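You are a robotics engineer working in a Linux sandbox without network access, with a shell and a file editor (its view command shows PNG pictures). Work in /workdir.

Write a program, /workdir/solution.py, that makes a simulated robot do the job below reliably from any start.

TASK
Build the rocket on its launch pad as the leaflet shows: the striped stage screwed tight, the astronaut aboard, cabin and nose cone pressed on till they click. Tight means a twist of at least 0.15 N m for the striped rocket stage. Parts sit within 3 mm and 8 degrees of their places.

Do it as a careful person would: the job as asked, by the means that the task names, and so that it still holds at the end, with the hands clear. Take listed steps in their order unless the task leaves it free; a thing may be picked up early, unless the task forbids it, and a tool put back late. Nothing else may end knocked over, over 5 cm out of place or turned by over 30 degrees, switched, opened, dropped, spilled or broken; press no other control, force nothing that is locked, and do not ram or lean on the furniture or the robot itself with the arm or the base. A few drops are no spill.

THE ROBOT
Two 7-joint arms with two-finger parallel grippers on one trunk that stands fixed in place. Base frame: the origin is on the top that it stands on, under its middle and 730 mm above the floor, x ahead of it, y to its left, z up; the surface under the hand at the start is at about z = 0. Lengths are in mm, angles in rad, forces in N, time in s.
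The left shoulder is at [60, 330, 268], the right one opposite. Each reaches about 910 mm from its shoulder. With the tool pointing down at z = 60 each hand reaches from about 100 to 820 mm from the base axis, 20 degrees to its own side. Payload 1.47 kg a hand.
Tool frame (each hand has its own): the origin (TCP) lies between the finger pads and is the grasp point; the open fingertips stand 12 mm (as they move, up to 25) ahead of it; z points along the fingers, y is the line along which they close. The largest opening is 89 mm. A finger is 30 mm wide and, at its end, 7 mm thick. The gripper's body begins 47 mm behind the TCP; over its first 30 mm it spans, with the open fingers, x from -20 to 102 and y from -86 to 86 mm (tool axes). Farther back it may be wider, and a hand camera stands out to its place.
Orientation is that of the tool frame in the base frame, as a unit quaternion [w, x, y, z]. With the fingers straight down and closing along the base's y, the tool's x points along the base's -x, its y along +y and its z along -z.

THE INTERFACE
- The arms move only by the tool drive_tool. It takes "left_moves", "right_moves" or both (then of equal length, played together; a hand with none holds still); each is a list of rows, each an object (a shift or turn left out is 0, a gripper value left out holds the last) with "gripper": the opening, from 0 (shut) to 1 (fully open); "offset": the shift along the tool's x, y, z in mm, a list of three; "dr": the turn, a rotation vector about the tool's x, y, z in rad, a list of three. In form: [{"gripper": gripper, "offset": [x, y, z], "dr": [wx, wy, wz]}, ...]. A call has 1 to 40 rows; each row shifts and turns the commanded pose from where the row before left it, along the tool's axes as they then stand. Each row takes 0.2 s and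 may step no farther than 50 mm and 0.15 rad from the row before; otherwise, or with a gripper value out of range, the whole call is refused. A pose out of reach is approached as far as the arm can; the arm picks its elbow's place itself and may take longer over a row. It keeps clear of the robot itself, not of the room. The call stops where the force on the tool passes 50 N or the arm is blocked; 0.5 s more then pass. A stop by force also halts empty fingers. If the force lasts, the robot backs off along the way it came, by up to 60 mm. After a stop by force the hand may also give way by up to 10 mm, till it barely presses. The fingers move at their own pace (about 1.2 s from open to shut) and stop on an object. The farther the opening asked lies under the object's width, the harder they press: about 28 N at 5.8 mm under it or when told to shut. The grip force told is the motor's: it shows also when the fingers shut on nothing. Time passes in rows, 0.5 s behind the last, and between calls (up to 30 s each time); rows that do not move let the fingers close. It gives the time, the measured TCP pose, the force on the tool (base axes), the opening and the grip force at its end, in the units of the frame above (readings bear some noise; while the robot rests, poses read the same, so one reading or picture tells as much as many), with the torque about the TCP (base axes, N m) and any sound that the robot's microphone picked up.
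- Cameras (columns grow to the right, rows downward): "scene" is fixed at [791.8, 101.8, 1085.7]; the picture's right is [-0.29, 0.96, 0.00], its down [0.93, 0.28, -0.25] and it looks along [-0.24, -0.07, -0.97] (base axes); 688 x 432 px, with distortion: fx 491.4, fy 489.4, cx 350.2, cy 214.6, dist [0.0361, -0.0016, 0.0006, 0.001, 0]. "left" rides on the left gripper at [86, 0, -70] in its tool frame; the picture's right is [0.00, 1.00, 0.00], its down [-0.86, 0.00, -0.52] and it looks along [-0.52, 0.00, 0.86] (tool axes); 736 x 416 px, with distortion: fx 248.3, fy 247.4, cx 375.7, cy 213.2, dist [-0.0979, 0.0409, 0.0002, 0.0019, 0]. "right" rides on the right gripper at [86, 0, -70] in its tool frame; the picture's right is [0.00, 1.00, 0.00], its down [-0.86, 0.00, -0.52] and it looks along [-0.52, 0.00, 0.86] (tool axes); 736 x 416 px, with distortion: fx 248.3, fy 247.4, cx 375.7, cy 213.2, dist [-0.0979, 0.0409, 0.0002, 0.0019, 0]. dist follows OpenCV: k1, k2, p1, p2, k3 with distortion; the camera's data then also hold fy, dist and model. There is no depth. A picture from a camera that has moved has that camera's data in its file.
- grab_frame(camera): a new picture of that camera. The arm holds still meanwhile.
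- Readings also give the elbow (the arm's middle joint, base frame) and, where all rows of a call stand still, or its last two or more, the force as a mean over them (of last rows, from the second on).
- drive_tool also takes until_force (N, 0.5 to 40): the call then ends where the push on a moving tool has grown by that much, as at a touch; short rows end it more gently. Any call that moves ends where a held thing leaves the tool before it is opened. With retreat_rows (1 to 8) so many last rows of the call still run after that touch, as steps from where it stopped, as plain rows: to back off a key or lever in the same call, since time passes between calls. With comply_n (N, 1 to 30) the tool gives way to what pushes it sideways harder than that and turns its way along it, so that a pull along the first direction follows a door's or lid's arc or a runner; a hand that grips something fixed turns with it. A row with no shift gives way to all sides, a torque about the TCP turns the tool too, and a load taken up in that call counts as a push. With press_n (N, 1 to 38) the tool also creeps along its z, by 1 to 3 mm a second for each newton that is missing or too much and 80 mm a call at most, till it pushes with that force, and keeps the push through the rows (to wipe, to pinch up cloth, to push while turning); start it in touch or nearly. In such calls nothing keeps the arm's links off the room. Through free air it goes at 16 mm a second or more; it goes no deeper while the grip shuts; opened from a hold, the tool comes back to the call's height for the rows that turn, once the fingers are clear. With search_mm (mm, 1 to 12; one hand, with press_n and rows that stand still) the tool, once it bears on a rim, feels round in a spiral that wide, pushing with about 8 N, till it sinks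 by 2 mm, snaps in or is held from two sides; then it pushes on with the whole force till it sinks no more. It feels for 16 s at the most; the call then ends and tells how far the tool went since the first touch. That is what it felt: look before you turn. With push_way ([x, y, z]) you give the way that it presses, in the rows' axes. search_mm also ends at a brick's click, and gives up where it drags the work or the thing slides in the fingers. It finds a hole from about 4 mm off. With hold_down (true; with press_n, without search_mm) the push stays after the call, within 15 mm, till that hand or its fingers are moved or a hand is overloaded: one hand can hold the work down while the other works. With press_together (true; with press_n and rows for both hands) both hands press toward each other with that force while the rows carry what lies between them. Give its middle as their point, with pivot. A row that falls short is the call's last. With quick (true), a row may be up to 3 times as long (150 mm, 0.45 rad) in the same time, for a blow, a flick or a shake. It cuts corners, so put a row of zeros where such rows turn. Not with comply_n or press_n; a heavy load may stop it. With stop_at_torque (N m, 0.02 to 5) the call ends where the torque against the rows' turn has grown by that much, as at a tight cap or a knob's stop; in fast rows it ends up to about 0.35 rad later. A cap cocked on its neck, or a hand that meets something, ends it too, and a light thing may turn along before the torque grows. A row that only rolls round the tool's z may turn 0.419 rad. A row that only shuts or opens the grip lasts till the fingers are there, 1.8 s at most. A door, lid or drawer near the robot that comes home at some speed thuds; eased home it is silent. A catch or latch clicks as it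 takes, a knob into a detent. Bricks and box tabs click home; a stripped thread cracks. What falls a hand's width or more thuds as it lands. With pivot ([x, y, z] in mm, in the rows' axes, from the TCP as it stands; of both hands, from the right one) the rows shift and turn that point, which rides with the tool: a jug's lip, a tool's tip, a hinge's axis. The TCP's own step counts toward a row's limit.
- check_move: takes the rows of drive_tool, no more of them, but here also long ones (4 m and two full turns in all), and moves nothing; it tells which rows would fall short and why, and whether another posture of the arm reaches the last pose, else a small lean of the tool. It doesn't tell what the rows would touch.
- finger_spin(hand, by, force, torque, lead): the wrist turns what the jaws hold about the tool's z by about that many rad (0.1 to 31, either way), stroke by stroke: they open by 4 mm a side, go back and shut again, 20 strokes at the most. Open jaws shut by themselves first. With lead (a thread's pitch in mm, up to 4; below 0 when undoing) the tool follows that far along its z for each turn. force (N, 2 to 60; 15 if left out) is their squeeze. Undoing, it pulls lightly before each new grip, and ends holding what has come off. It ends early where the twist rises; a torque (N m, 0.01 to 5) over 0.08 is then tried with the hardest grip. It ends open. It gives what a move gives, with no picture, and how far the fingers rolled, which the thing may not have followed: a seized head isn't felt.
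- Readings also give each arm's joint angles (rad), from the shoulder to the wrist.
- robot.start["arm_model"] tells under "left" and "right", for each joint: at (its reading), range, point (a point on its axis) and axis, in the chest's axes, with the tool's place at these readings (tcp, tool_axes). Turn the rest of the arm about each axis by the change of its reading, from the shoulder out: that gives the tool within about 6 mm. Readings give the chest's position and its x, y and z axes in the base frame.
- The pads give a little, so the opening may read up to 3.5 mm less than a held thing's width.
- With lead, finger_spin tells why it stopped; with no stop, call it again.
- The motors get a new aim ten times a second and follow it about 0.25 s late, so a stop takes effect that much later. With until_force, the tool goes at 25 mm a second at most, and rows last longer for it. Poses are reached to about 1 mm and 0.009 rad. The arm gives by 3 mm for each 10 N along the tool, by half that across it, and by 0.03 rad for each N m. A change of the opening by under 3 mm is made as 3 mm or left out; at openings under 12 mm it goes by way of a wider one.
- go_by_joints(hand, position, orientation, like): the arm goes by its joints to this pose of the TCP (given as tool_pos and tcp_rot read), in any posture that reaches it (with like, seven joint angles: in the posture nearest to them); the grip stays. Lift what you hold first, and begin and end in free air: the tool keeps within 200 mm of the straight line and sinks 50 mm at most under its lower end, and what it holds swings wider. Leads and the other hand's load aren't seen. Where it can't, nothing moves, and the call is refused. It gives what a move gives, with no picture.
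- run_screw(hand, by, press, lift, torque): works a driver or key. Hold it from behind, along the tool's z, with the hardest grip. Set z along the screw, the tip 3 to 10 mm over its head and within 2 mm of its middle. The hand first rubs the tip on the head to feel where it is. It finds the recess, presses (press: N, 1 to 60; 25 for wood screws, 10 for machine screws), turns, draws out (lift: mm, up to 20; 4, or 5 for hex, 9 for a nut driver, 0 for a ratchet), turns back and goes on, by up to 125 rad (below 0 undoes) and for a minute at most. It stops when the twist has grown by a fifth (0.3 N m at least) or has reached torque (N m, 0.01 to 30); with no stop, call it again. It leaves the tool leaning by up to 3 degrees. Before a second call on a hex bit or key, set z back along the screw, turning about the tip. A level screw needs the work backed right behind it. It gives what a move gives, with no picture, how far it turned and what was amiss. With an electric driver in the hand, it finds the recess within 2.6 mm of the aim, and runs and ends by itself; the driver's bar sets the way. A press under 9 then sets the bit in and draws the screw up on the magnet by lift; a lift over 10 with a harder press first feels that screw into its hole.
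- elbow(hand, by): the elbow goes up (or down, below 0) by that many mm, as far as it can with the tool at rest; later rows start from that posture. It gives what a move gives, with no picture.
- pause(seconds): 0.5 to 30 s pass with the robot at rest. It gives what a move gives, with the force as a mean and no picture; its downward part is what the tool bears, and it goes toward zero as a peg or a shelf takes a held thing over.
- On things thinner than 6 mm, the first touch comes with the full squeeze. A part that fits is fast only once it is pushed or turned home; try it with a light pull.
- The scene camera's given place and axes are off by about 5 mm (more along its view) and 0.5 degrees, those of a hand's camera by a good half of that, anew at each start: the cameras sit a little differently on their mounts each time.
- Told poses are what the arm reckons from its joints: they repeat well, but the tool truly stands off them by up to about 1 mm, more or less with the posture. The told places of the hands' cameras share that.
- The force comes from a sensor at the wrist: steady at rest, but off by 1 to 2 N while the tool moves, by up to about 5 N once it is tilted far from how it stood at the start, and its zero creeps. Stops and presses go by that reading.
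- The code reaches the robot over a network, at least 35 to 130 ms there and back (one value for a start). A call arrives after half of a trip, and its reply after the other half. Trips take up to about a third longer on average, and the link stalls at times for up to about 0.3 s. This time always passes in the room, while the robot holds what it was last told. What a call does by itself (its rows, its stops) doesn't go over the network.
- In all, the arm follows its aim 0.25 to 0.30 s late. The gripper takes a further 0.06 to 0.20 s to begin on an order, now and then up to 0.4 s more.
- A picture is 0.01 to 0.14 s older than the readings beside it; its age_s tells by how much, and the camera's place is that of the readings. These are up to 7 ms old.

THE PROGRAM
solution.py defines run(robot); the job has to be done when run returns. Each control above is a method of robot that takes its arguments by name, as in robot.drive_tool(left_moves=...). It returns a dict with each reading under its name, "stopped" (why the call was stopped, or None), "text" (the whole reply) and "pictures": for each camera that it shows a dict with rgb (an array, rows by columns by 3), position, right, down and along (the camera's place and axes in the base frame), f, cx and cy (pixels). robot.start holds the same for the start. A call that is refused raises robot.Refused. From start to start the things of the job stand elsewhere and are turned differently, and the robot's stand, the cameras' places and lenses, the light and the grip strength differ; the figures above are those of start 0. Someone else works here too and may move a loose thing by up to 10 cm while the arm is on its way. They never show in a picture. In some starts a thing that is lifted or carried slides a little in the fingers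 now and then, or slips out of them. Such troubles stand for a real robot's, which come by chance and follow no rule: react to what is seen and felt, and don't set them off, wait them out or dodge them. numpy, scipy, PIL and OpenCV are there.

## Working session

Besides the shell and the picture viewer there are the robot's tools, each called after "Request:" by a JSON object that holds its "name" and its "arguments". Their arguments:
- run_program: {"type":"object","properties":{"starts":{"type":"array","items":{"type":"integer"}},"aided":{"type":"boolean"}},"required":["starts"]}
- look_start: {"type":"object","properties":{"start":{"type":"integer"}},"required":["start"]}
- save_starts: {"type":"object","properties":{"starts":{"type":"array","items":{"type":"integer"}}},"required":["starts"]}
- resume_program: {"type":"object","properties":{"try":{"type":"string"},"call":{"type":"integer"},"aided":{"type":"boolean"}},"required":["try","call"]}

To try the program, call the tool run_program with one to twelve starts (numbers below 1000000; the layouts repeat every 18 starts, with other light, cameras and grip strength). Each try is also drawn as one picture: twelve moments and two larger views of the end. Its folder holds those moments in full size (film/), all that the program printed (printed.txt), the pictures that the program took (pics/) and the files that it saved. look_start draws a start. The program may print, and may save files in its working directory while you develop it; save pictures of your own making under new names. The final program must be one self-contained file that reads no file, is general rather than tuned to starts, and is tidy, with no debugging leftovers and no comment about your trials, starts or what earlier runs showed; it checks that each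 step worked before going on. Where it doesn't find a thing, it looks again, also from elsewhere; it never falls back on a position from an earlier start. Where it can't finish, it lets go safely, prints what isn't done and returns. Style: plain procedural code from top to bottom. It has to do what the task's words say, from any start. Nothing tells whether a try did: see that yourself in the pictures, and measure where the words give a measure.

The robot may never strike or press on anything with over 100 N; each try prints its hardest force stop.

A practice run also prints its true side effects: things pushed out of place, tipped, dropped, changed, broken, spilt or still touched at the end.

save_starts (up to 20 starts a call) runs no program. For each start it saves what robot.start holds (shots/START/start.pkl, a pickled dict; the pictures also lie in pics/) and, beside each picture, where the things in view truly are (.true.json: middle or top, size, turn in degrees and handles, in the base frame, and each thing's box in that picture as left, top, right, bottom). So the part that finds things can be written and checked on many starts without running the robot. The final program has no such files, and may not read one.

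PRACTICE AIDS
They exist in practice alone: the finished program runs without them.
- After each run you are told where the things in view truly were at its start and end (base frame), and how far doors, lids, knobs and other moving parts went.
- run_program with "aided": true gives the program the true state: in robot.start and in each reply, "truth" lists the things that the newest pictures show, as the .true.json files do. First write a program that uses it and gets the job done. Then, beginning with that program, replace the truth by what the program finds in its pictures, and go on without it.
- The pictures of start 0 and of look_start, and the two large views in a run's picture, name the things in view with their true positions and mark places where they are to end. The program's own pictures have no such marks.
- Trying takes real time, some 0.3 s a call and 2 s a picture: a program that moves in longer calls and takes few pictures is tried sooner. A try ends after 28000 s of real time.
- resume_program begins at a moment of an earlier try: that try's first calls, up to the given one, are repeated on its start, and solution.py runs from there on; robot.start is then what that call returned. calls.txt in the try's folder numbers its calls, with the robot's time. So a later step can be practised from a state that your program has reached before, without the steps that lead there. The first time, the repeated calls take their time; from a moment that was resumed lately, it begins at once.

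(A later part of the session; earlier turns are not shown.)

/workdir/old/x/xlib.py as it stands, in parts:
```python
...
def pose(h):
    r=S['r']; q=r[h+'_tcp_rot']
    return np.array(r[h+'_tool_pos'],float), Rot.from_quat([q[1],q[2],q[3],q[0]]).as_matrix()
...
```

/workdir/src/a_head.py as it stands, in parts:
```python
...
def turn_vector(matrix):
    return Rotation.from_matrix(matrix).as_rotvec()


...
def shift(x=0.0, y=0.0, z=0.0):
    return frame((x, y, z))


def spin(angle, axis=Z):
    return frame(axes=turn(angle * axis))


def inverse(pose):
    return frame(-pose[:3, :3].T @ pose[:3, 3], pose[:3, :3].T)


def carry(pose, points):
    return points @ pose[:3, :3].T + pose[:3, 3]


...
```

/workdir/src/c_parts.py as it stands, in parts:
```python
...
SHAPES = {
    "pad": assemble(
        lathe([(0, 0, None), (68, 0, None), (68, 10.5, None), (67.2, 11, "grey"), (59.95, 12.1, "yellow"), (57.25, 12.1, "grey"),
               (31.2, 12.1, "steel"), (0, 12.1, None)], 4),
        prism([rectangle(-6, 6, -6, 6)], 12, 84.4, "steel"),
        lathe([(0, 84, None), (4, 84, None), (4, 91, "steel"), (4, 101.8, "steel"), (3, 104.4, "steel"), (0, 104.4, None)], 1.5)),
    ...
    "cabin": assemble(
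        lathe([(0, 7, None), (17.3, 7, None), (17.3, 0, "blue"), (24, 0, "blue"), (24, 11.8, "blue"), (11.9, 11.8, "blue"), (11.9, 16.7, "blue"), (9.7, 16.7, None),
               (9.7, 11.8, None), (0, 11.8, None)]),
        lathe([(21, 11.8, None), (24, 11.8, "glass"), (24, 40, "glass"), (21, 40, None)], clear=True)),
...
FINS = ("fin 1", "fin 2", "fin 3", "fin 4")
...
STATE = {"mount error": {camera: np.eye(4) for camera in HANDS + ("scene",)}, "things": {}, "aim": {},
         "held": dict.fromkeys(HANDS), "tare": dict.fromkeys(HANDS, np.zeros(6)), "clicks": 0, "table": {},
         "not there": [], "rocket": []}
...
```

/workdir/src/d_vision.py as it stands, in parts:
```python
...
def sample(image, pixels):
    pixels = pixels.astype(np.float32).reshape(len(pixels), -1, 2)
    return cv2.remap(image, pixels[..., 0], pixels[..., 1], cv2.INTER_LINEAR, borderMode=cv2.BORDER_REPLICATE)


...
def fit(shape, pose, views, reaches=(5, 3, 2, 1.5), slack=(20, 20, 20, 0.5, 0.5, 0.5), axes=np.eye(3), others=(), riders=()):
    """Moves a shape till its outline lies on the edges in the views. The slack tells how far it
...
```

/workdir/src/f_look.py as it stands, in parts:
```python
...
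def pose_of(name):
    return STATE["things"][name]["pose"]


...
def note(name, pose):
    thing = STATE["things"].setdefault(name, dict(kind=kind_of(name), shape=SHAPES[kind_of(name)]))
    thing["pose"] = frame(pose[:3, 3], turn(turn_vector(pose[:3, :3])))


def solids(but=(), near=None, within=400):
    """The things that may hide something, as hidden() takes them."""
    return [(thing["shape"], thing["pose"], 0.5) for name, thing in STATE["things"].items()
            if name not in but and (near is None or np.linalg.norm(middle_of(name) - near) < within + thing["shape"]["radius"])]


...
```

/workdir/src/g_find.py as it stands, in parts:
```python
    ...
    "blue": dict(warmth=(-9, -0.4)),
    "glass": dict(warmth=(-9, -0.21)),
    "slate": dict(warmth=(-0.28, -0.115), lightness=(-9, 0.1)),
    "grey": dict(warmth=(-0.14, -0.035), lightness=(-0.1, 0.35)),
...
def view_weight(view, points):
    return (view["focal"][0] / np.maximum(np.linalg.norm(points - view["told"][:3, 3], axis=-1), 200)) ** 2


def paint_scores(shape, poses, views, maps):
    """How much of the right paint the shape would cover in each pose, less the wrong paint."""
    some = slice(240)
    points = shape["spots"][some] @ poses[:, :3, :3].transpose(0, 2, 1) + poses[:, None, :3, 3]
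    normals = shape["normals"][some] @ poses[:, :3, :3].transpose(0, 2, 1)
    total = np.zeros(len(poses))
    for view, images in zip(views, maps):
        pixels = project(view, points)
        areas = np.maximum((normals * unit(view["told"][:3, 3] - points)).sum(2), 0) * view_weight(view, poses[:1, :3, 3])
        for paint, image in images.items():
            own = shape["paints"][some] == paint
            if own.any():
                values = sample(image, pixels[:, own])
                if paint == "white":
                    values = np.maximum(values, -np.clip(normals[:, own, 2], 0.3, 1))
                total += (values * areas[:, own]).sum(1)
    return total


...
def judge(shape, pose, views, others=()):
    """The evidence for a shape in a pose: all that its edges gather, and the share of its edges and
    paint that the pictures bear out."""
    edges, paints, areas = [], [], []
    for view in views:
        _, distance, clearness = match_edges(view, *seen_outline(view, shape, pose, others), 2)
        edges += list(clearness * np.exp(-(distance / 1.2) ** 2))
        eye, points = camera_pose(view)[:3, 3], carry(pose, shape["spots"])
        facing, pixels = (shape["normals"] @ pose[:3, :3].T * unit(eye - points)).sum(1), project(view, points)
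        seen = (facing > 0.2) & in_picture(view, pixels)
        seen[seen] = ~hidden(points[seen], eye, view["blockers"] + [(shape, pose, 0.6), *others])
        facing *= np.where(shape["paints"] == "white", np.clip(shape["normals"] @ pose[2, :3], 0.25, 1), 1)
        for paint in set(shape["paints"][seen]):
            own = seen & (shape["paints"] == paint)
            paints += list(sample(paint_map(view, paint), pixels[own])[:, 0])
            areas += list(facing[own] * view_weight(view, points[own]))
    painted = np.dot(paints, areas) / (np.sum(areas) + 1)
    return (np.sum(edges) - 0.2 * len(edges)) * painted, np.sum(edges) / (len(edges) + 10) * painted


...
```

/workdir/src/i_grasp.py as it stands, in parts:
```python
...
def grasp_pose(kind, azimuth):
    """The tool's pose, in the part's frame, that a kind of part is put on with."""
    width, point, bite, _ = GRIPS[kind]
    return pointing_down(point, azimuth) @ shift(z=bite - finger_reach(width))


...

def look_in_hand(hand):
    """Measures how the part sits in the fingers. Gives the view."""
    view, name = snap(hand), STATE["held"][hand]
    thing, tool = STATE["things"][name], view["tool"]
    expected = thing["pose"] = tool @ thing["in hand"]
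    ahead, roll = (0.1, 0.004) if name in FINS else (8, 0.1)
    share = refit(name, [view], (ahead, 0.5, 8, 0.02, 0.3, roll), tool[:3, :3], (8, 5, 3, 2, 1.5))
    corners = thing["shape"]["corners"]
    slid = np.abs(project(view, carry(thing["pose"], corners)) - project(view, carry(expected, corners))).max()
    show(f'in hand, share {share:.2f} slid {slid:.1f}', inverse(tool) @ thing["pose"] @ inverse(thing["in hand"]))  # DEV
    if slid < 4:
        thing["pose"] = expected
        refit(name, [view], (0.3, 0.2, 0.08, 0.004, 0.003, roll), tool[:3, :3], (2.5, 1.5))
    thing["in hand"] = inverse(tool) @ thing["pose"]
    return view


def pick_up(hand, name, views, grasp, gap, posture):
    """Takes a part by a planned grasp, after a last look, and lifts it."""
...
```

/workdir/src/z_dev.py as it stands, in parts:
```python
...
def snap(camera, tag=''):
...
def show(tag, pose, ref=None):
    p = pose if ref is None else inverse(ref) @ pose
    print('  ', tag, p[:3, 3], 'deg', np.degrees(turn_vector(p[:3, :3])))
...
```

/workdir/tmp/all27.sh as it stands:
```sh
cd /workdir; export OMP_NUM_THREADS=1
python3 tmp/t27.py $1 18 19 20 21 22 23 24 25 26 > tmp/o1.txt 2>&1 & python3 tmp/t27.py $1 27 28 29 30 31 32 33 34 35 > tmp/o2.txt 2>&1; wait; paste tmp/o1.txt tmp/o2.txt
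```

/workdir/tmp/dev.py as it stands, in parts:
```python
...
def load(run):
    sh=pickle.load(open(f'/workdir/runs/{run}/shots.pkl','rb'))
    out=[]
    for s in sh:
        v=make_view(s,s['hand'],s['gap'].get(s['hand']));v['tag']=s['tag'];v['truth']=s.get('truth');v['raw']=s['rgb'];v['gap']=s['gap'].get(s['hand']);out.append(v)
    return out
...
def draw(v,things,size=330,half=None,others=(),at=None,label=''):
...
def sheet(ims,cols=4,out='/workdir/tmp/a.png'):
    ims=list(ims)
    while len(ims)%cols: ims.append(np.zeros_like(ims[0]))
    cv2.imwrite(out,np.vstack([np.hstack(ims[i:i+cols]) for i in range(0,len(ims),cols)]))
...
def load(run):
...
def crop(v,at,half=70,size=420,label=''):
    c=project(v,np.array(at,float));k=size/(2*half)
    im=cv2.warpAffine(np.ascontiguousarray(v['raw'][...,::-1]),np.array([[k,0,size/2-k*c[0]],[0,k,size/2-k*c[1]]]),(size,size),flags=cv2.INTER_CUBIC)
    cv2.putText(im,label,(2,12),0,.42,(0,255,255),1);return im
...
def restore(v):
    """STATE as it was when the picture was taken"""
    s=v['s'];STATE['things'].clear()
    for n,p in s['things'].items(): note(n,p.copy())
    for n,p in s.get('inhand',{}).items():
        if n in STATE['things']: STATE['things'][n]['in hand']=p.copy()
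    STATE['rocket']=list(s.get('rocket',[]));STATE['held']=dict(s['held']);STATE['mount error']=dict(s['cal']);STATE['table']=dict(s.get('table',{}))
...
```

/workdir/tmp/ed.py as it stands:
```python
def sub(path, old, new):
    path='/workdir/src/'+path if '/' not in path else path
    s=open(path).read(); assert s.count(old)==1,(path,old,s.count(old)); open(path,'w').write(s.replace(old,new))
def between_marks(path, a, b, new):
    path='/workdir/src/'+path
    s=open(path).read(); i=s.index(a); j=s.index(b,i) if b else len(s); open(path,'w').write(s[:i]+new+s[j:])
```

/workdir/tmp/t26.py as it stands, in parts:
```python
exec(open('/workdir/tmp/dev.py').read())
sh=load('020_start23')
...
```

View /workdir/tmp/a.png

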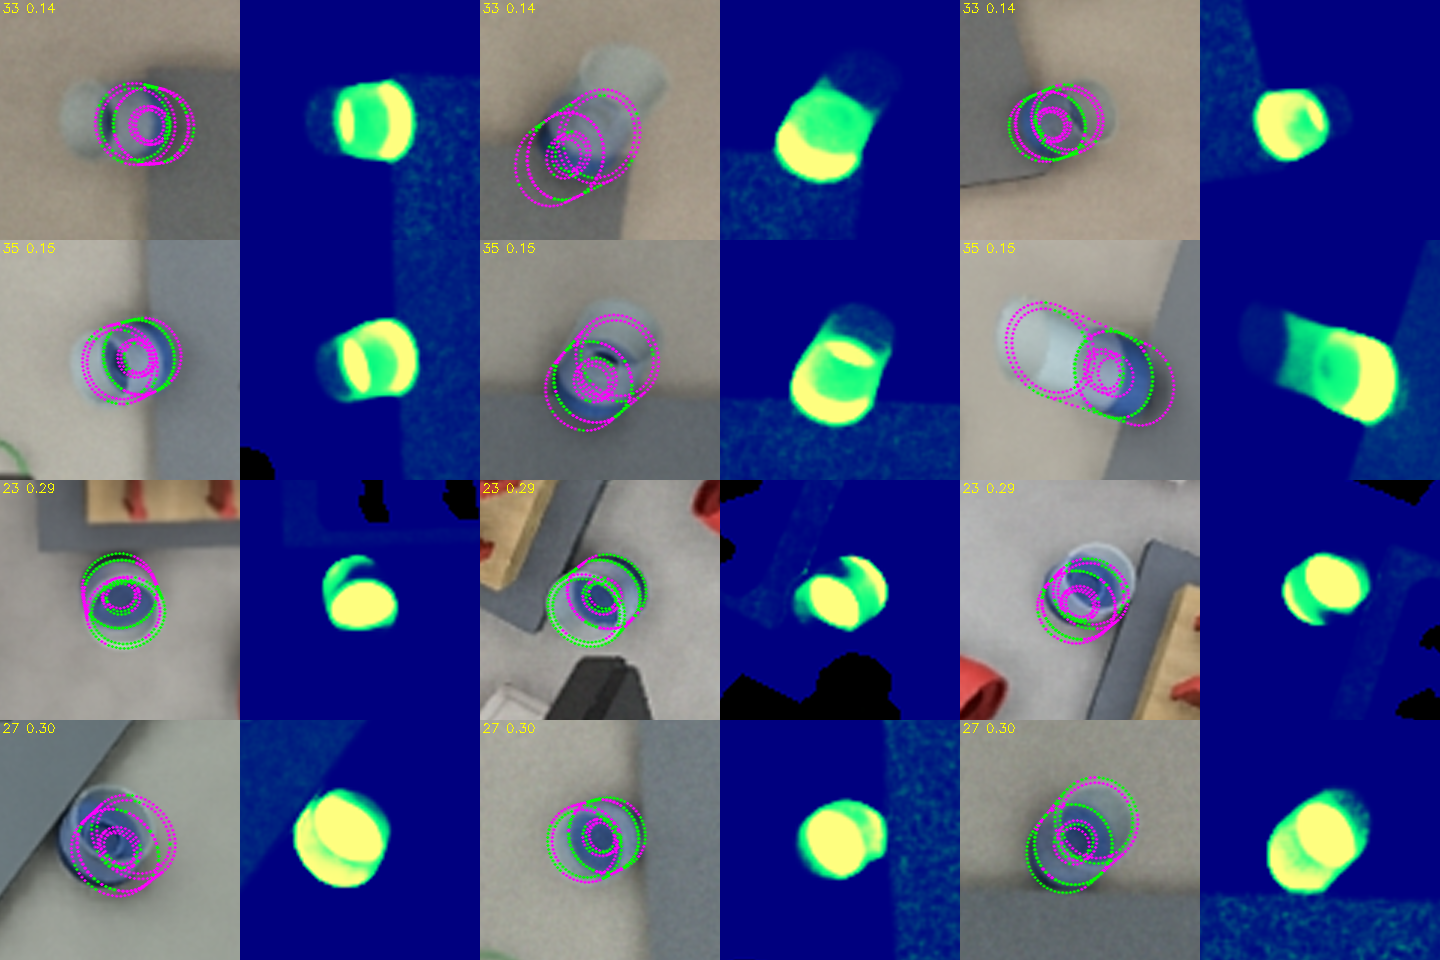

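```bash
cd /workdir && python3 - <<'E'
exec(open('tmp/ed.py').read())
sub('c_parts.py','''(24, 0, "blue"), (24, 11.8, "blue"), (11.9, 11.8, "blue"), (11.9, 16.7, "blue"), (9.7, 16.7, None),
               (9.7, 11.8, None), (0, 11.8, None)]),''','''(24, 0, "blue"), (24, 11.8, "bluish"), (11.9, 11.8, "bluish"), (11.9, 16.7, "blue"),
               (9.7, 16.7, "blue"), (9.7, 11.8, "blue"), (0, 11.8, None)]),''')
sub('g_find.py','''    "glass": dict(warmth=(-9, -0.21)),
''','''    "bluish": dict(warmth=(-9, -0.21)),
    "glass": dict(warmth=(-9, -0.21)),
''')
sub('g_find.py','''                values = sample(image, pixels[:, own])
                if paint == "white":
                    values = np.maximum(values, -np.clip(normals[:, own, 2], 0.3, 1))
                total += (values * areas[:, own]).sum(1)
''','''                total += (np.maximum(sample(image, pixels[:, own]), -sureness(paint, normals[:, own, 2])) * areas[:, own]).sum(1)
''')
sub('g_find.py','''def paint_scores(''','''def sureness(paint, upward):
    """How surely a paint shows as such on a side that faces so far up: white is shaded, glass gleams."""
    return np.clip(upward, 0.3, 1) if paint == "white" else 0.15 if paint == "glass" else 1


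def paint_scores(''')
sub('g_find.py','''        facing *= np.where(shape["paints"] == "white", np.clip(shape["normals"] @ pose[2, :3], 0.25, 1), 1)
''','')
sub('g_find.py','''areas += list(facing[own] * view_weight(view, points[own]))''','''areas += list(facing[own] * sureness(paint, shape["normals"][own] @ pose[2, :3]) * view_weight(view, points[own]))''')
E
bash tmp/all27.sh cabin,ring
```

```text
18 cabi 0.45 2/1 (t0 z20) | ring 0.53 1/5 (t0 z17) 3s	27 cabi 0.29 2/7 (t0 z20) | ring 0.64 2/4 (t0 z5) 4s
19 cabi 0.46 1/2 (t0 z32) | ring 0.64 0/2 (t0 z17) 4s	28 cabi 0.37 1/2 (t0 z20) | ring 0.61 1/0 (t17 z12) 3s
20 cabi 0.51 1/6 (t0 z32) | ring 0.65 1/1 (t17 z12) 3s	29 cabi 0.43 3/2 (t0 z32) | ring 0.55 3/1 (t0 z17) 4s
21 cabi 0.46 1/-1 (t18 z26) | ring 0.63 0/3 (t0 z5) 4s	30 cabi 0.37 1/2 (t17 z26) | ring 0.62 0/2 (t0 z17) 4s
22 cabi 0.36 1/3 (t0 z20) | ring 0.62 2/2 (t0 z5) 4s	31 cabi 0.37 1/2 (t21 z27) | ring 0.67 3/1 (t0 z17) 4s
23 cabi 0.28 1/2 (t0 z20) | ring 0.46 1/4 (t0 z17) 4s	32 cabi 0.43 1/1 (t19 z26) | ring 0.56 3/1 (t0 z17) 4s
24 cabi 0.41 0/2 (t16 z26) | ring 0.66 0/1 (t0 z17) 4s	33 cabi 0.14 3/3 (t24 z28) | ring 0.59 2/1 (t20 z14) 4s
25 cabi 0.41 3/7 (t0 z32) | ring 0.40 1/1 (t19 z13) 5s	34 cabi 0.35 2/5 (t0 z20) | ring 0.49 4/3 (t0 z5) 4s
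26 cabi 0.44 2/3 (t0 z32) | ring 0.60 1/1 (t28 z16) 5s	35 cabi 0.11 17/35 (t23 z27)!! | ring 0.65 1/1 (t0 z17) 3s
```

```bash
cd /workdir && python3 - <<'E'
exec(open('tmp/ed.py').read())
between_marks('i_grasp.py','def look_in_hand(hand):','def pick_up(','''def fit_in_hand(name, view):
    """How a held part sits in the fingers: as it was taken, unless the view bears out a slide clearly better."""
    thing, tool = STATE["things"][name], view["tool"]
    shape, expected, others = thing["shape"], tool @ thing["in hand"], solids([name], tool[:3, 3], 150)
    roll = 0.004 if name in FINS else 0.1
    poses = [fit(shape, expected, [view], (2.5, 1.5), (0.3, 0.2, 0.08, 0.004, 0.003, roll), tool[:3, :3], others)]
    for slide, swivel in itertools.product((0, 4, 8, -4), (0, 0.12, -0.12)):
        pose = tool @ shift(z=slide) @ spin(swivel, Y) @ thing["in hand"]
        poses.append(fit(shape, pose, [view], (5, 3, 2, 1.5), (1, 0.3, 4, 0.01, 0.1, roll), tool[:3, :3], others))
    evidence = [judge(shape, pose, [view], others)[0] for pose in poses]
    print('   in hand evidence', np.round(evidence))  # DEV
    evidence[0] = 1.2 * evidence[0] + 6
    return inverse(tool) @ poses[np.argmax(evidence)]


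def look_in_hand(hand):
    """Measures how the part sits in the fingers. Gives the view."""
    view, name = snap(hand), STATE["held"][hand]
    thing = STATE["things"][name]
    was = thing["in hand"]  # DEV
    thing["in hand"] = fit_in_hand(name, view)
    show('in hand', thing["in hand"] @ inverse(was))  # DEV
    note(name, view["tool"] @ thing["in hand"])
    return view


''')
E
cat > tmp/t29.py <<'E'
exec(open('/workdir/tmp/dev.py').read())
import io,contextlib
rng=np.random.default_rng(1)
for r in sys.argv[1:]:
    sh=load(r);nom={};prev=None
    for i,v in enumerate(sh):
        if v['tag'].startswith('look_in_hand') and i<100:
            restore(v);name=STATE['held'][v['camera']]
            for n in STATE['things']: note(n,pose_of(n))
            th=STATE['things'][name]
            if prev.startswith('pick_up'): nom[name]=th['in hand'].copy()
            out=[]
            for k in range(3):
                sl=np.eye(4) if k==0 else shift(rng.normal()*1,0,rng.uniform(2,9))@spin(rng.normal()*.08,Y)
                th['in hand']=inverse(sl)@nom[name]
                b=io.StringIO()
                with contextlib.redirect_stdout(b): p=fit_in_hand(name,v)
                d=p@inverse(nom[name]);out.append(f"{d[0,3]:5.1f} {d[2,3]:5.1f} {np.degrees(turn_vector(d[:3,:3]))[1]:5.1f}"+('' if k==0 else f" (of {sl[2,3]:.1f} {np.degrees(turn_vector(sl[:3,:3]))[1]:.0f})"))
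                if k==0: ev=b.getvalue().split('evidence')[1].strip().replace('.','')
            print(r,i,f'{name:9}',' | '.join(out),ev,flush=True)
        prev=v['tag']
E
export OMP_NUM_THREADS=1; (time python3 tmp/t29.py 020_start22) > tmp/o1.txt 2>&1 & python3 tmp/t29.py 020_start23 019_start0 > tmp/o2.txt 2>&1; wait; cat tmp/o1.txt tmp/o2.txt | cut -c5-170
```

```text
start22 22 nozzle     -0.6  -1.4  -0.3 |  -0.6  -1.4  -0.4 (of 8.7 2) |  -0.6  -1.4  -0.4 (of 4.2 2) [ -6  58   6  58  -1 -13   0 -12 -12  -6  58  58  58]
start22 23 nozzle     -0.9  -1.1  -0.2 |  -0.8  -1.1  -0.2 (of 4.9 2) |  -0.8  -1.1  -0.2 (of 7.3 3) [ -6  69  45  70  -1 -15   1 -13 -15  -7  69  69  69]
start22 28 tail       -0.8  -0.1   0.2 |  -0.6  -0.4   0.3 (of 7.5 -2) |  -0.6  -0.4   0.3 (of 2.9 -1) [56 56 56 56 13 10 17 11  1 11 56 56 56]
start22 29 tail       -0.9  -0.1   0.2 |  -0.7  -0.4   0.4 (of 3.8 0) |  -0.6  -0.4   0.4 (of 5.4 5) [15 15 15 15  3  3  3  3  0  3 15  3 10]
start22 34 fin 1      -0.0  -0.0  -0.0 |   2.3  -3.6  -0.9 (of 7.1 -1) |   0.5  -3.1  -1.0 (of 3.1 1) [28 37 24 29 31 27 25 12 14 13 25 18 30]
start22 35 fin 1      -0.0  -0.0  -0.0 |  -0.3  -0.8  -0.5 (of 6.4 -2) |   0.9  -5.1  -6.2 (of 8.4 3) [31 40 25 32 27 27 28 24 25 24 26 19 29]
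start22 36 fin 1      -0.1  -0.0   0.0 |   1.2  -2.8  -1.4 (of 5.2 1) |   1.3  -2.8  -1.3 (of 8.0 -3) [31 41 27 31 28 33 29 24 24 22 26 20 30]
start22 41 fin 2       0.0  -0.0  -0.0 |   1.3  -2.6  -0.5 (of 7.9 -0) |   1.4  -2.6  -0.4 (of 7.3 -2) [27 38 25 28 31 33 21 11 16 13 23 20 27]
start22 42 fin 2      -0.0  -0.0  -0.0 |   1.2  -2.3  -0.2 (of 6.8 1) |   1.6  -2.8  -0.5 (of 7.6 -2) [32 39 28 28 21 26 27 21 25 19 26 27 30]
start22 43 fin 2      -0.0  -0.0  -0.0 |   0.8  -2.6  -0.6 (of 8.0 4) |   1.1  -2.7  -0.1 (of 5.3 -1) [31 37 26 30 34 29 28 25 28 26 25 21 30]
start22 44 fin 2      -0.0  -0.0  -0.0 |   1.1  -2.8   0.4 (of 6.5 -5) |   1.0  -4.0   2.1 (of 4.0 -2) [31 40 41 32 36 22 28 17 22 16 36 29 30]
start22 48 fin 2      -0.1  -0.0   0.0 |  -0.1  -1.6  -1.0 (of 7.6 -8) |  -0.1  -1.5  -0.9 (of 5.4 -1) [30 40 23 37 25 25 36 21 18 17 28 20 33]
start22 49 fin 2      -0.0  -0.0  -0.0 |   0.8  -2.5  -1.4 (of 6.1 1) |  -0.1  -1.3  -0.7 (of 8.4 -7) [30 40 25 34 24 28 32 15 17 22 29 20 33]
start22 54 fin 3       0.1  -0.0  -0.0 |   1.8  -2.1  -0.8 (of 6.6 4) |   1.8  -2.0  -0.5 (of 3.5 -5) [32 36 26 27 32 37 22 14 15 15 23 21 28]
start22 55 fin 3       0.1  -0.0   0.0 |   1.4  -4.4  -5.7 (of 7.8 -3) |   1.6  -3.9  -4.4 (of 4.2 2) [35 39 29 29 23 31 26 23 32 20 25 24 31]
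start22 56 fin 3       0.0  -0.0   0.0 |   1.2  -1.4   0.2 (of 4.8 -0) |   1.2  -1.5   0.0 (of 4.9 -10) [35 38 29 30 33 30 27 19 28 17 26 26 31]
start22 57 fin 3       0.0  -0.0   0.0 |   1.7  -2.1  -0.3 (of 4.7 -7) |   0.9  -1.0   0.1 (of 5.0 4) [35 39 28 30 34 26 27 17 19 18 25 25 30]
start22 61 fin 3       0.5  -2.4  -1.3 |   0.5  -2.4  -1.1 (of 7.7 6) |   0.0  -1.7  -0.9 (of 3.4 -7) [30 42 23 37 26 26 36 15 18 18 43 23 35]
start22 62 fin 3       0.5  -2.4  -1.2 |   0.1  -1.8  -0.9 (of 3.8 -3) |   0.2  -2.1  -1.2 (of 7.3 4) [28 41 24 34 25 29 24 18 18 22 30 21 33]
start22 63 fin 3       0.7  -2.8  -1.4 |   1.2  -3.4  -1.7 (of 4.6 -3) |  -0.0  -1.8  -0.9 (of 5.2 3) [26 42 23 34 21 27 33 14 16 18 42 22 33]
start22 68 fin 4      -0.0  -0.0   0.0 |  -1.5   0.5   5.0 (of 7.1 -11) |   1.2  -1.8  -0.8 (of 4.6 -5) [34 37 26 29 30 31 26 20 15 15 24 21 30]
start22 69 fin 4      -0.1  -0.0   0.0 |   1.1  -1.9  -1.3 (of 4.0 -4) |   0.7  -1.2  -0.9 (of 6.0 2) [39 41 28 34 29 31 31 26 24 27 26 23 32]
start22 74 ring       -1.0  -0.1  -0.0 |  -1.2   0.1  -0.3 (of 7.5 -1) |  -1.1  -0.0  -0.2 (of 8.4 -4) [56 60 57 60 11  0 59 11 -6 13 59 57 60]
start22 75 ring       -0.9  -0.1  -0.0 |  -1.2   0.1  -0.3 (of 2.5 -5) |  -1.2   0.2  -0.3 (of 2.9 -0) [53 59 55 59  6  0 59 12 -4 14 58 56 58]
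start22 80 stage      -0.9  -0.0   0.0 |  -0.8  -0.3   0.0 (of 4.1 -1) |  -0.9  -0.3  -0.0 (of 3.0 -5) [ 9  9  9  9  1 -1  1  1 -0  1  9 -0  9]
start22 81 stage      -0.9  -0.0   0.1 |  -1.4  -4.0   4.8 (of 4.1 -5) |   1.6  -4.6  -7.5 (of 4.7 7) [ 6  6  6  6  0 -0  0  0 -0  0  6 -1  6]
start22 93 cabin      -0.5  -0.0   0.0 |  -0.2  -2.6   3.2 (of 4.7 -10) |  -0.7  -0.1   0.9 (of 6.9 -1) [ 27  34  -7   6 -12 -18   9  -1 -11 -15 -18  -2  -7]
start22 94 cabin      -0.5  -0.0   0.0 |  -0.7  -0.2   0.6 (of 4.8 3) |  -0.8  -0.2   0.6 (of 8.9 1) [ 25  31  -6  -2  -8 -17  11   0  -2 -10 -12  -1  -7]

	0m29.705s
	0m28.233s
0m1.353s
start23 22 nozzle     -0.4  -1.2   0.3 |  -0.5  -1.2   0.3 (of 8.7 2) |  -0.4  -1.2   0.3 (of 4.2 2) [ 22  63  63  63  -7 -12  -3 -13 -13  -9  63  63   6]
start23 23 nozzle     -0.5  -1.2   0.3 |  -0.4  -1.2   0.3 (of 4.9 2) |  -0.5  -1.2   0.3 (of 7.3 3) [ 23  66  66  66  -5 -11   0 -14 -13  -9  66  65   9]
start23 28 tail       -1.2  -0.1   0.1 |  -1.4  -0.1   0.2 (of 7.5 -2) |  -1.4  -0.0   0.3 (of 2.9 -1) [64 66 65 66 12  0 15  7 -2  8 66 30 65]
start23 29 tail       -1.2  -0.1   0.1 |  -1.4  -0.1   0.2 (of 3.8 0) |  -1.4  -0.1   0.2 (of 5.4 5) [44 45 44 45  5  1  5  3 -1  3 45 17 43]
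start23 34 fin 1      -0.1  -0.0   0.0 |   1.7  -2.9  -1.6 (of 7.1 -1) |   0.5  -3.1  -1.0 (of 3.1 1) [40 43 29 35 36 32 28 18 16 15 26 22 34]
start23 35 fin 1      -0.2  -0.0   0.0 |   0.1  -0.9  -0.7 (of 6.4 -2) |   0.7  -4.0  -5.6 (of 8.4 3) [43 46 29 38 35 34 33 25 26 26 27 25 35]
start23 40 fin 2      -0.0  -0.0  -0.0 |   1.0  -2.6  -1.0 (of 5.2 1) |   1.1  -2.7  -0.9 (of 8.0 -3) [33 43 28 35 35 33 26 15 16 15 26 22 34]
start23 41 fin 2      -0.0  -0.0  -0.0 |   0.7  -2.2  -0.9 (of 7.9 -0) |   0.8  -2.3  -0.9 (of 7.3 -2) [36 47 26 40 30 36 35 23 21 22 47 27 37]
start23 46 fin 3       0.0  -0.0  -0.0 |   1.2  -2.7  -0.7 (of 6.8 1) |   1.0  -2.7  -1.0 (of 7.6 -2) [32 44 28 36 36 36 26 16 18 16 40 23 34]
start23 47 fin 3       0.8  -2.3  -0.8 |   0.7  -2.2  -0.7 (of 8.0 4) |   1.0  -2.6  -0.9 (of 5.3 -1) [33 47 33 38 29 28 34 19 21 19 46 27 36]
start23 52 fin 4      -0.0  -0.0  -0.0 |   1.1  -2.5   0.0 (of 6.5 -5) |   1.3  -2.7  -0.1 (of 4.0 -2) [35 44 30 32 37 35 27 16 17 17 27 22 34]
start23 53 fin 4      -0.1  -0.0   0.0 |   0.5  -1.7   0.2 (of 7.6 -8) |   0.6  -1.9   0.1 (of 5.4 -1) [40 46 33 39 30 34 34 19 21 23 30 29 39]
start23 58 ring       -0.6  -1.1   0.1 |  -0.7  -1.0  -0.1 (of 6.1 1) |  -0.6  -1.1   0.0 (of 8.4 -7) [ 7 57 56 56  7 -2 56  8 -6  8 57 56 57]
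start23 59 ring       -0.7  -1.0  -0.1 |  -0.6  -1.0  -0.0 (of 6.6 4) |  -0.7  -0.9  -0.1 (of 3.5 -5) [14 61 60 60  8  4 60 14 -1 14 61 61  8]
start23 64 stage      -0.4  -0.0   0.1 |  -1.0  -7.7   2.9 (of 7.8 -3) |   0.2  -4.2  -2.1 (of 4.2 2) [ 4  5  5  5  0 -1  0  0  0  0  5 -0  1]
start23 65 stage      -0.3  -0.0   0.2 |  -0.1  -0.6   0.4 (of 4.8 -0) |  -0.1  -0.6   0.4 (of 4.9 -10) [ 6  7  7  7  1 -1  1  0  0  1  7  0  1]
eback (most recent call last):
le "/workdir/tmp/t29.py", line 5, in <module>
sh=load(r);nom={};prev=None
le "<string>", line 84, in load
xError: list index out of range
```

```bash
cd /workdir && cat > tmp/t30.py <<'E'
exec(open('/workdir/tmp/dev.py').read())
ims=[]
for r,ii in (('020_start22',(34,35,61)),('020_start23',(46,47))):
    sh=load(r)
    for i in ii:
        v=sh[i];restore(v);name=STATE['held'][v['camera']]
        nom=inverse(grasp_pose('fin',0));tool=v['tool']
        print(np.round(STATE['things'][name]['in hand']-nom,2)[:3,3])
        c=carry(tool@nom,SHAPES['fin']['middle'])
        if i in (35,61,46):
            ims.append(crop(v,c,75,480))
            ims.append(draw(v,[(SHAPES['fin'],tool@nom)],480,75,at=c,label='nominal'))
            ims.append(draw(v,[(SHAPES['fin'],tool@shift(.8,0,-2.4)@spin(-.015,Y)@nom)],480,75,at=c,label='best'))
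sheet(ims,3)
E
python3 tmp/t30.py
```

```text
[0. 0. 0.]
[-2.33 -0.01 -2.82]
[0. 0. 0.]
[0. 0. 0.]
[ 0.01 -0.07 -0.  ]
```

View /workdir/tmp/a.png

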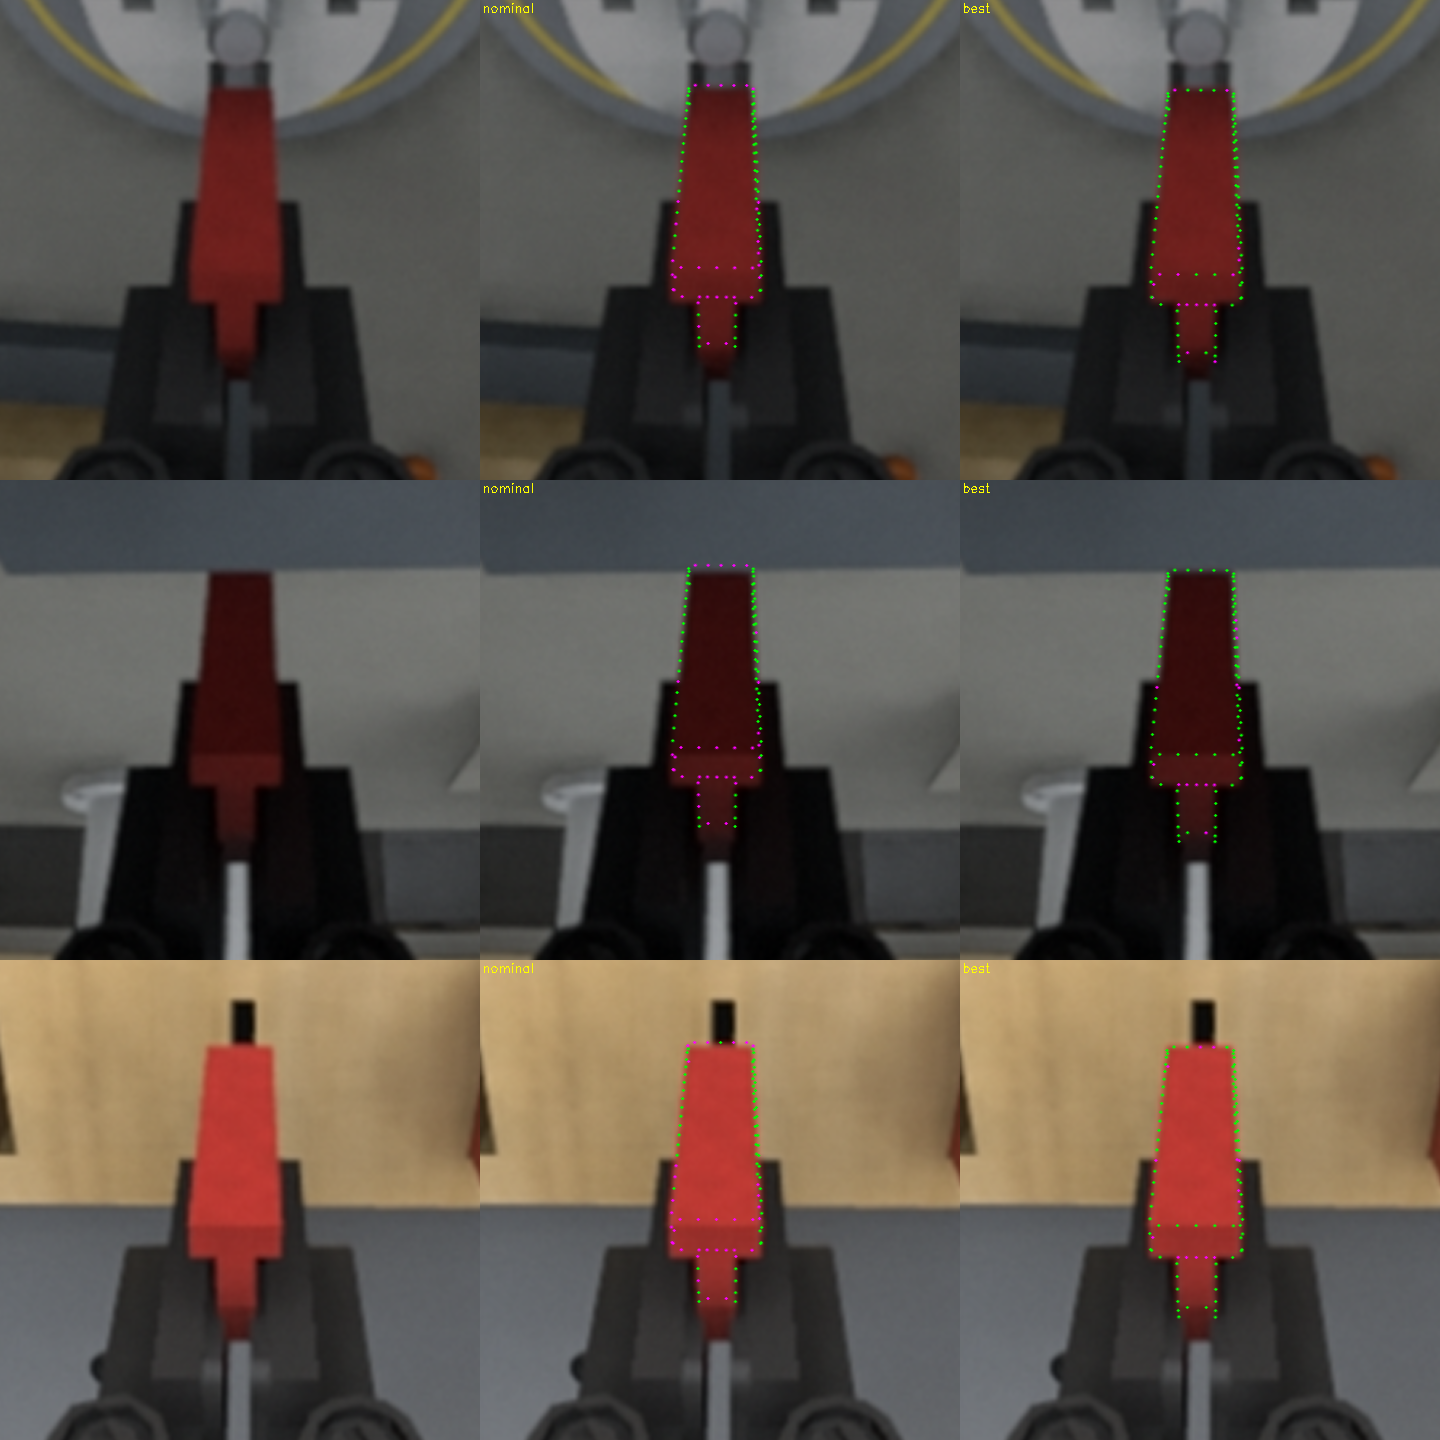

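```bash
cd /workdir && sed -n 52,75p runs/020_start23/calls.txt | cut -c1-260; ls runs/020_start23 | head; cat > tmp/t31.py <<'E'
exec(open('/workdir/tmp/dev.py').read())
for r in ('020_start22','020_start23'):
    sh=load(r)
    for i,v in enumerate(sh[:100]):
        if v['tag'].startswith('look_in_hand') and sh[i-1]['tag'].startswith('pick_up'):
            restore(v);name=STATE['held'][v['camera']];p=sh[i-1]['s']['things'][name]
            ih=STATE['things'][name]['in hand']
            # tool after 35 mm lift against the planned one
            plan=shift(z=35)@p@inverse(ih)
            d=inverse(plan)@v['tool'];d0=inverse(p@inverse(ih)@shift(z=-45))@sh[i-1]['tool']
            print(r,name,'lifted',d[:3,3],'approach',d0[:3,3], 'told-cam',(inverse(v['tool'])@v['s']['aim'][v['camera']])[:3,3])
E
python3 tmp/t31.py
```

```text
52 98.0 s go_by_joints
53 98.1 s grab_frame
54 103.5 s drive_tool
55 105.2 s go_by_joints
56 105.2 s grab_frame
57 106.4 s drive_tool
58 108.6 s drive_tool
59 110.5 s drive_tool
60 111.7 s drive_tool
61 112.0 s grab_frame
62 113.8 s drive_tool
63 115.8 s go_by_joints
64 117.4 s drive_tool
65 117.5 s grab_frame
66 118.7 s drive_tool
67 120.7 s drive_tool
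68 123.6 s drive_tool
69 125.6 s drive_tool
70 129.8 s drive_tool
71 131.0 s drive_tool
72 133.2 s drive_tool
73 133.2 s grab_frame
74 134.5 s pause
75 135.3 s drive_tool
calls.txt
film
film.png
log.txt
pics
printed.txt
shots.pkl
solution.py
020_start22 nozzle lifted [ 0.71 -1.22  1.25] approach [ 0.88 -0.27  0.01] told-cam [-0.94  0.2  -0.28]
020_start22 tail lifted [-0.11 -0.48  0.02] approach [ 0.1  -0.94  0.99] told-cam [-0.16  0.43 -0.53]
020_start22 fin 1 lifted [-0.61  0.7   0.3 ] approach [-0.54  0.33  0.13] told-cam [ 0.52 -0.2   0.01]
020_start22 fin 2 lifted [-0.16  1.07  0.7 ] approach [-0.54  0.86 -0.27] told-cam [ 0.51 -0.39 -0.  ]
020_start22 fin 2 lifted [-0.17 -0.99  0.19] approach [ 0.14 -1.08  0.6 ] told-cam [-0.04  0.79 -0.17]
020_start22 fin 3 lifted [-0.39  0.74 -0.25] approach [-0.36  0.89 -0.05] told-cam [ 0.15 -0.13  0.25]
020_start22 fin 3 lifted [-0.19 -1.15  0.46] approach [-0.17 -0.66  0.57] told-cam [ 0.19  0.74 -0.39]
020_start22 fin 4 lifted [-0.47  0.87 -0.16] approach [-0.85  0.8   0.28] told-cam [ 0.07 -0.68 -0.44]
020_start22 ring lifted [-0.25 -0.47  0.65] approach [ 0.58 -0.77  0.56] told-cam [-0.7   0.34 -0.35]
020_start22 stage lifted [ 0.46 -0.4   0.1 ] approach [0.18 0.01 0.98] told-cam [-0.74  0.71 -0.27]
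020_start22 cabin lifted [-0.56 -0.37  0.07] approach [-0.3  -0.2   0.77] told-cam [ 0.12  0.33 -0.38]
020_start23 nozzle lifted [ 1.03 -0.16  0.24] approach [ 0.3  -0.22  0.46] told-cam [-1.14  0.08 -0.79]
020_start23 tail lifted [0.81 0.33 1.17] approach [ 0.31 -0.05  0.47] told-cam [-0.92  0.12 -0.13]
020_start23 fin 1 lifted [-0.79 -0.14  0.01] approach [-0.78 -0.65 -0.07] told-cam [0.17 0.54 0.02]
020_start23 fin 2 lifted [-0.29 -0.27 -0.07] approach [ 0.24 -0.24  0.31] told-cam [ 0.12  0.33 -0.23]
020_start23 fin 3 lifted [-1.07 -0.18  0.25] approach [-0.9  -0.59 -0.2 ] told-cam [ 0.24  0.41 -0.29]
020_start23 fin 4 lifted [-0.41 -0.07  0.15] approach [-1.   -0.46 -0.07] told-cam [ 0.1   0.24 -0.36]
020_start23 ring lifted [ 0.93 -0.46  0.14] approach [0.72 0.09 0.28] told-cam [-0.88 -0.16 -0.31]
020_start23 stage lifted [0.18 0.04 0.61] approach [ 0.14 -0.04  0.55] told-cam [-0.45  0.58 -0.7 ]
```

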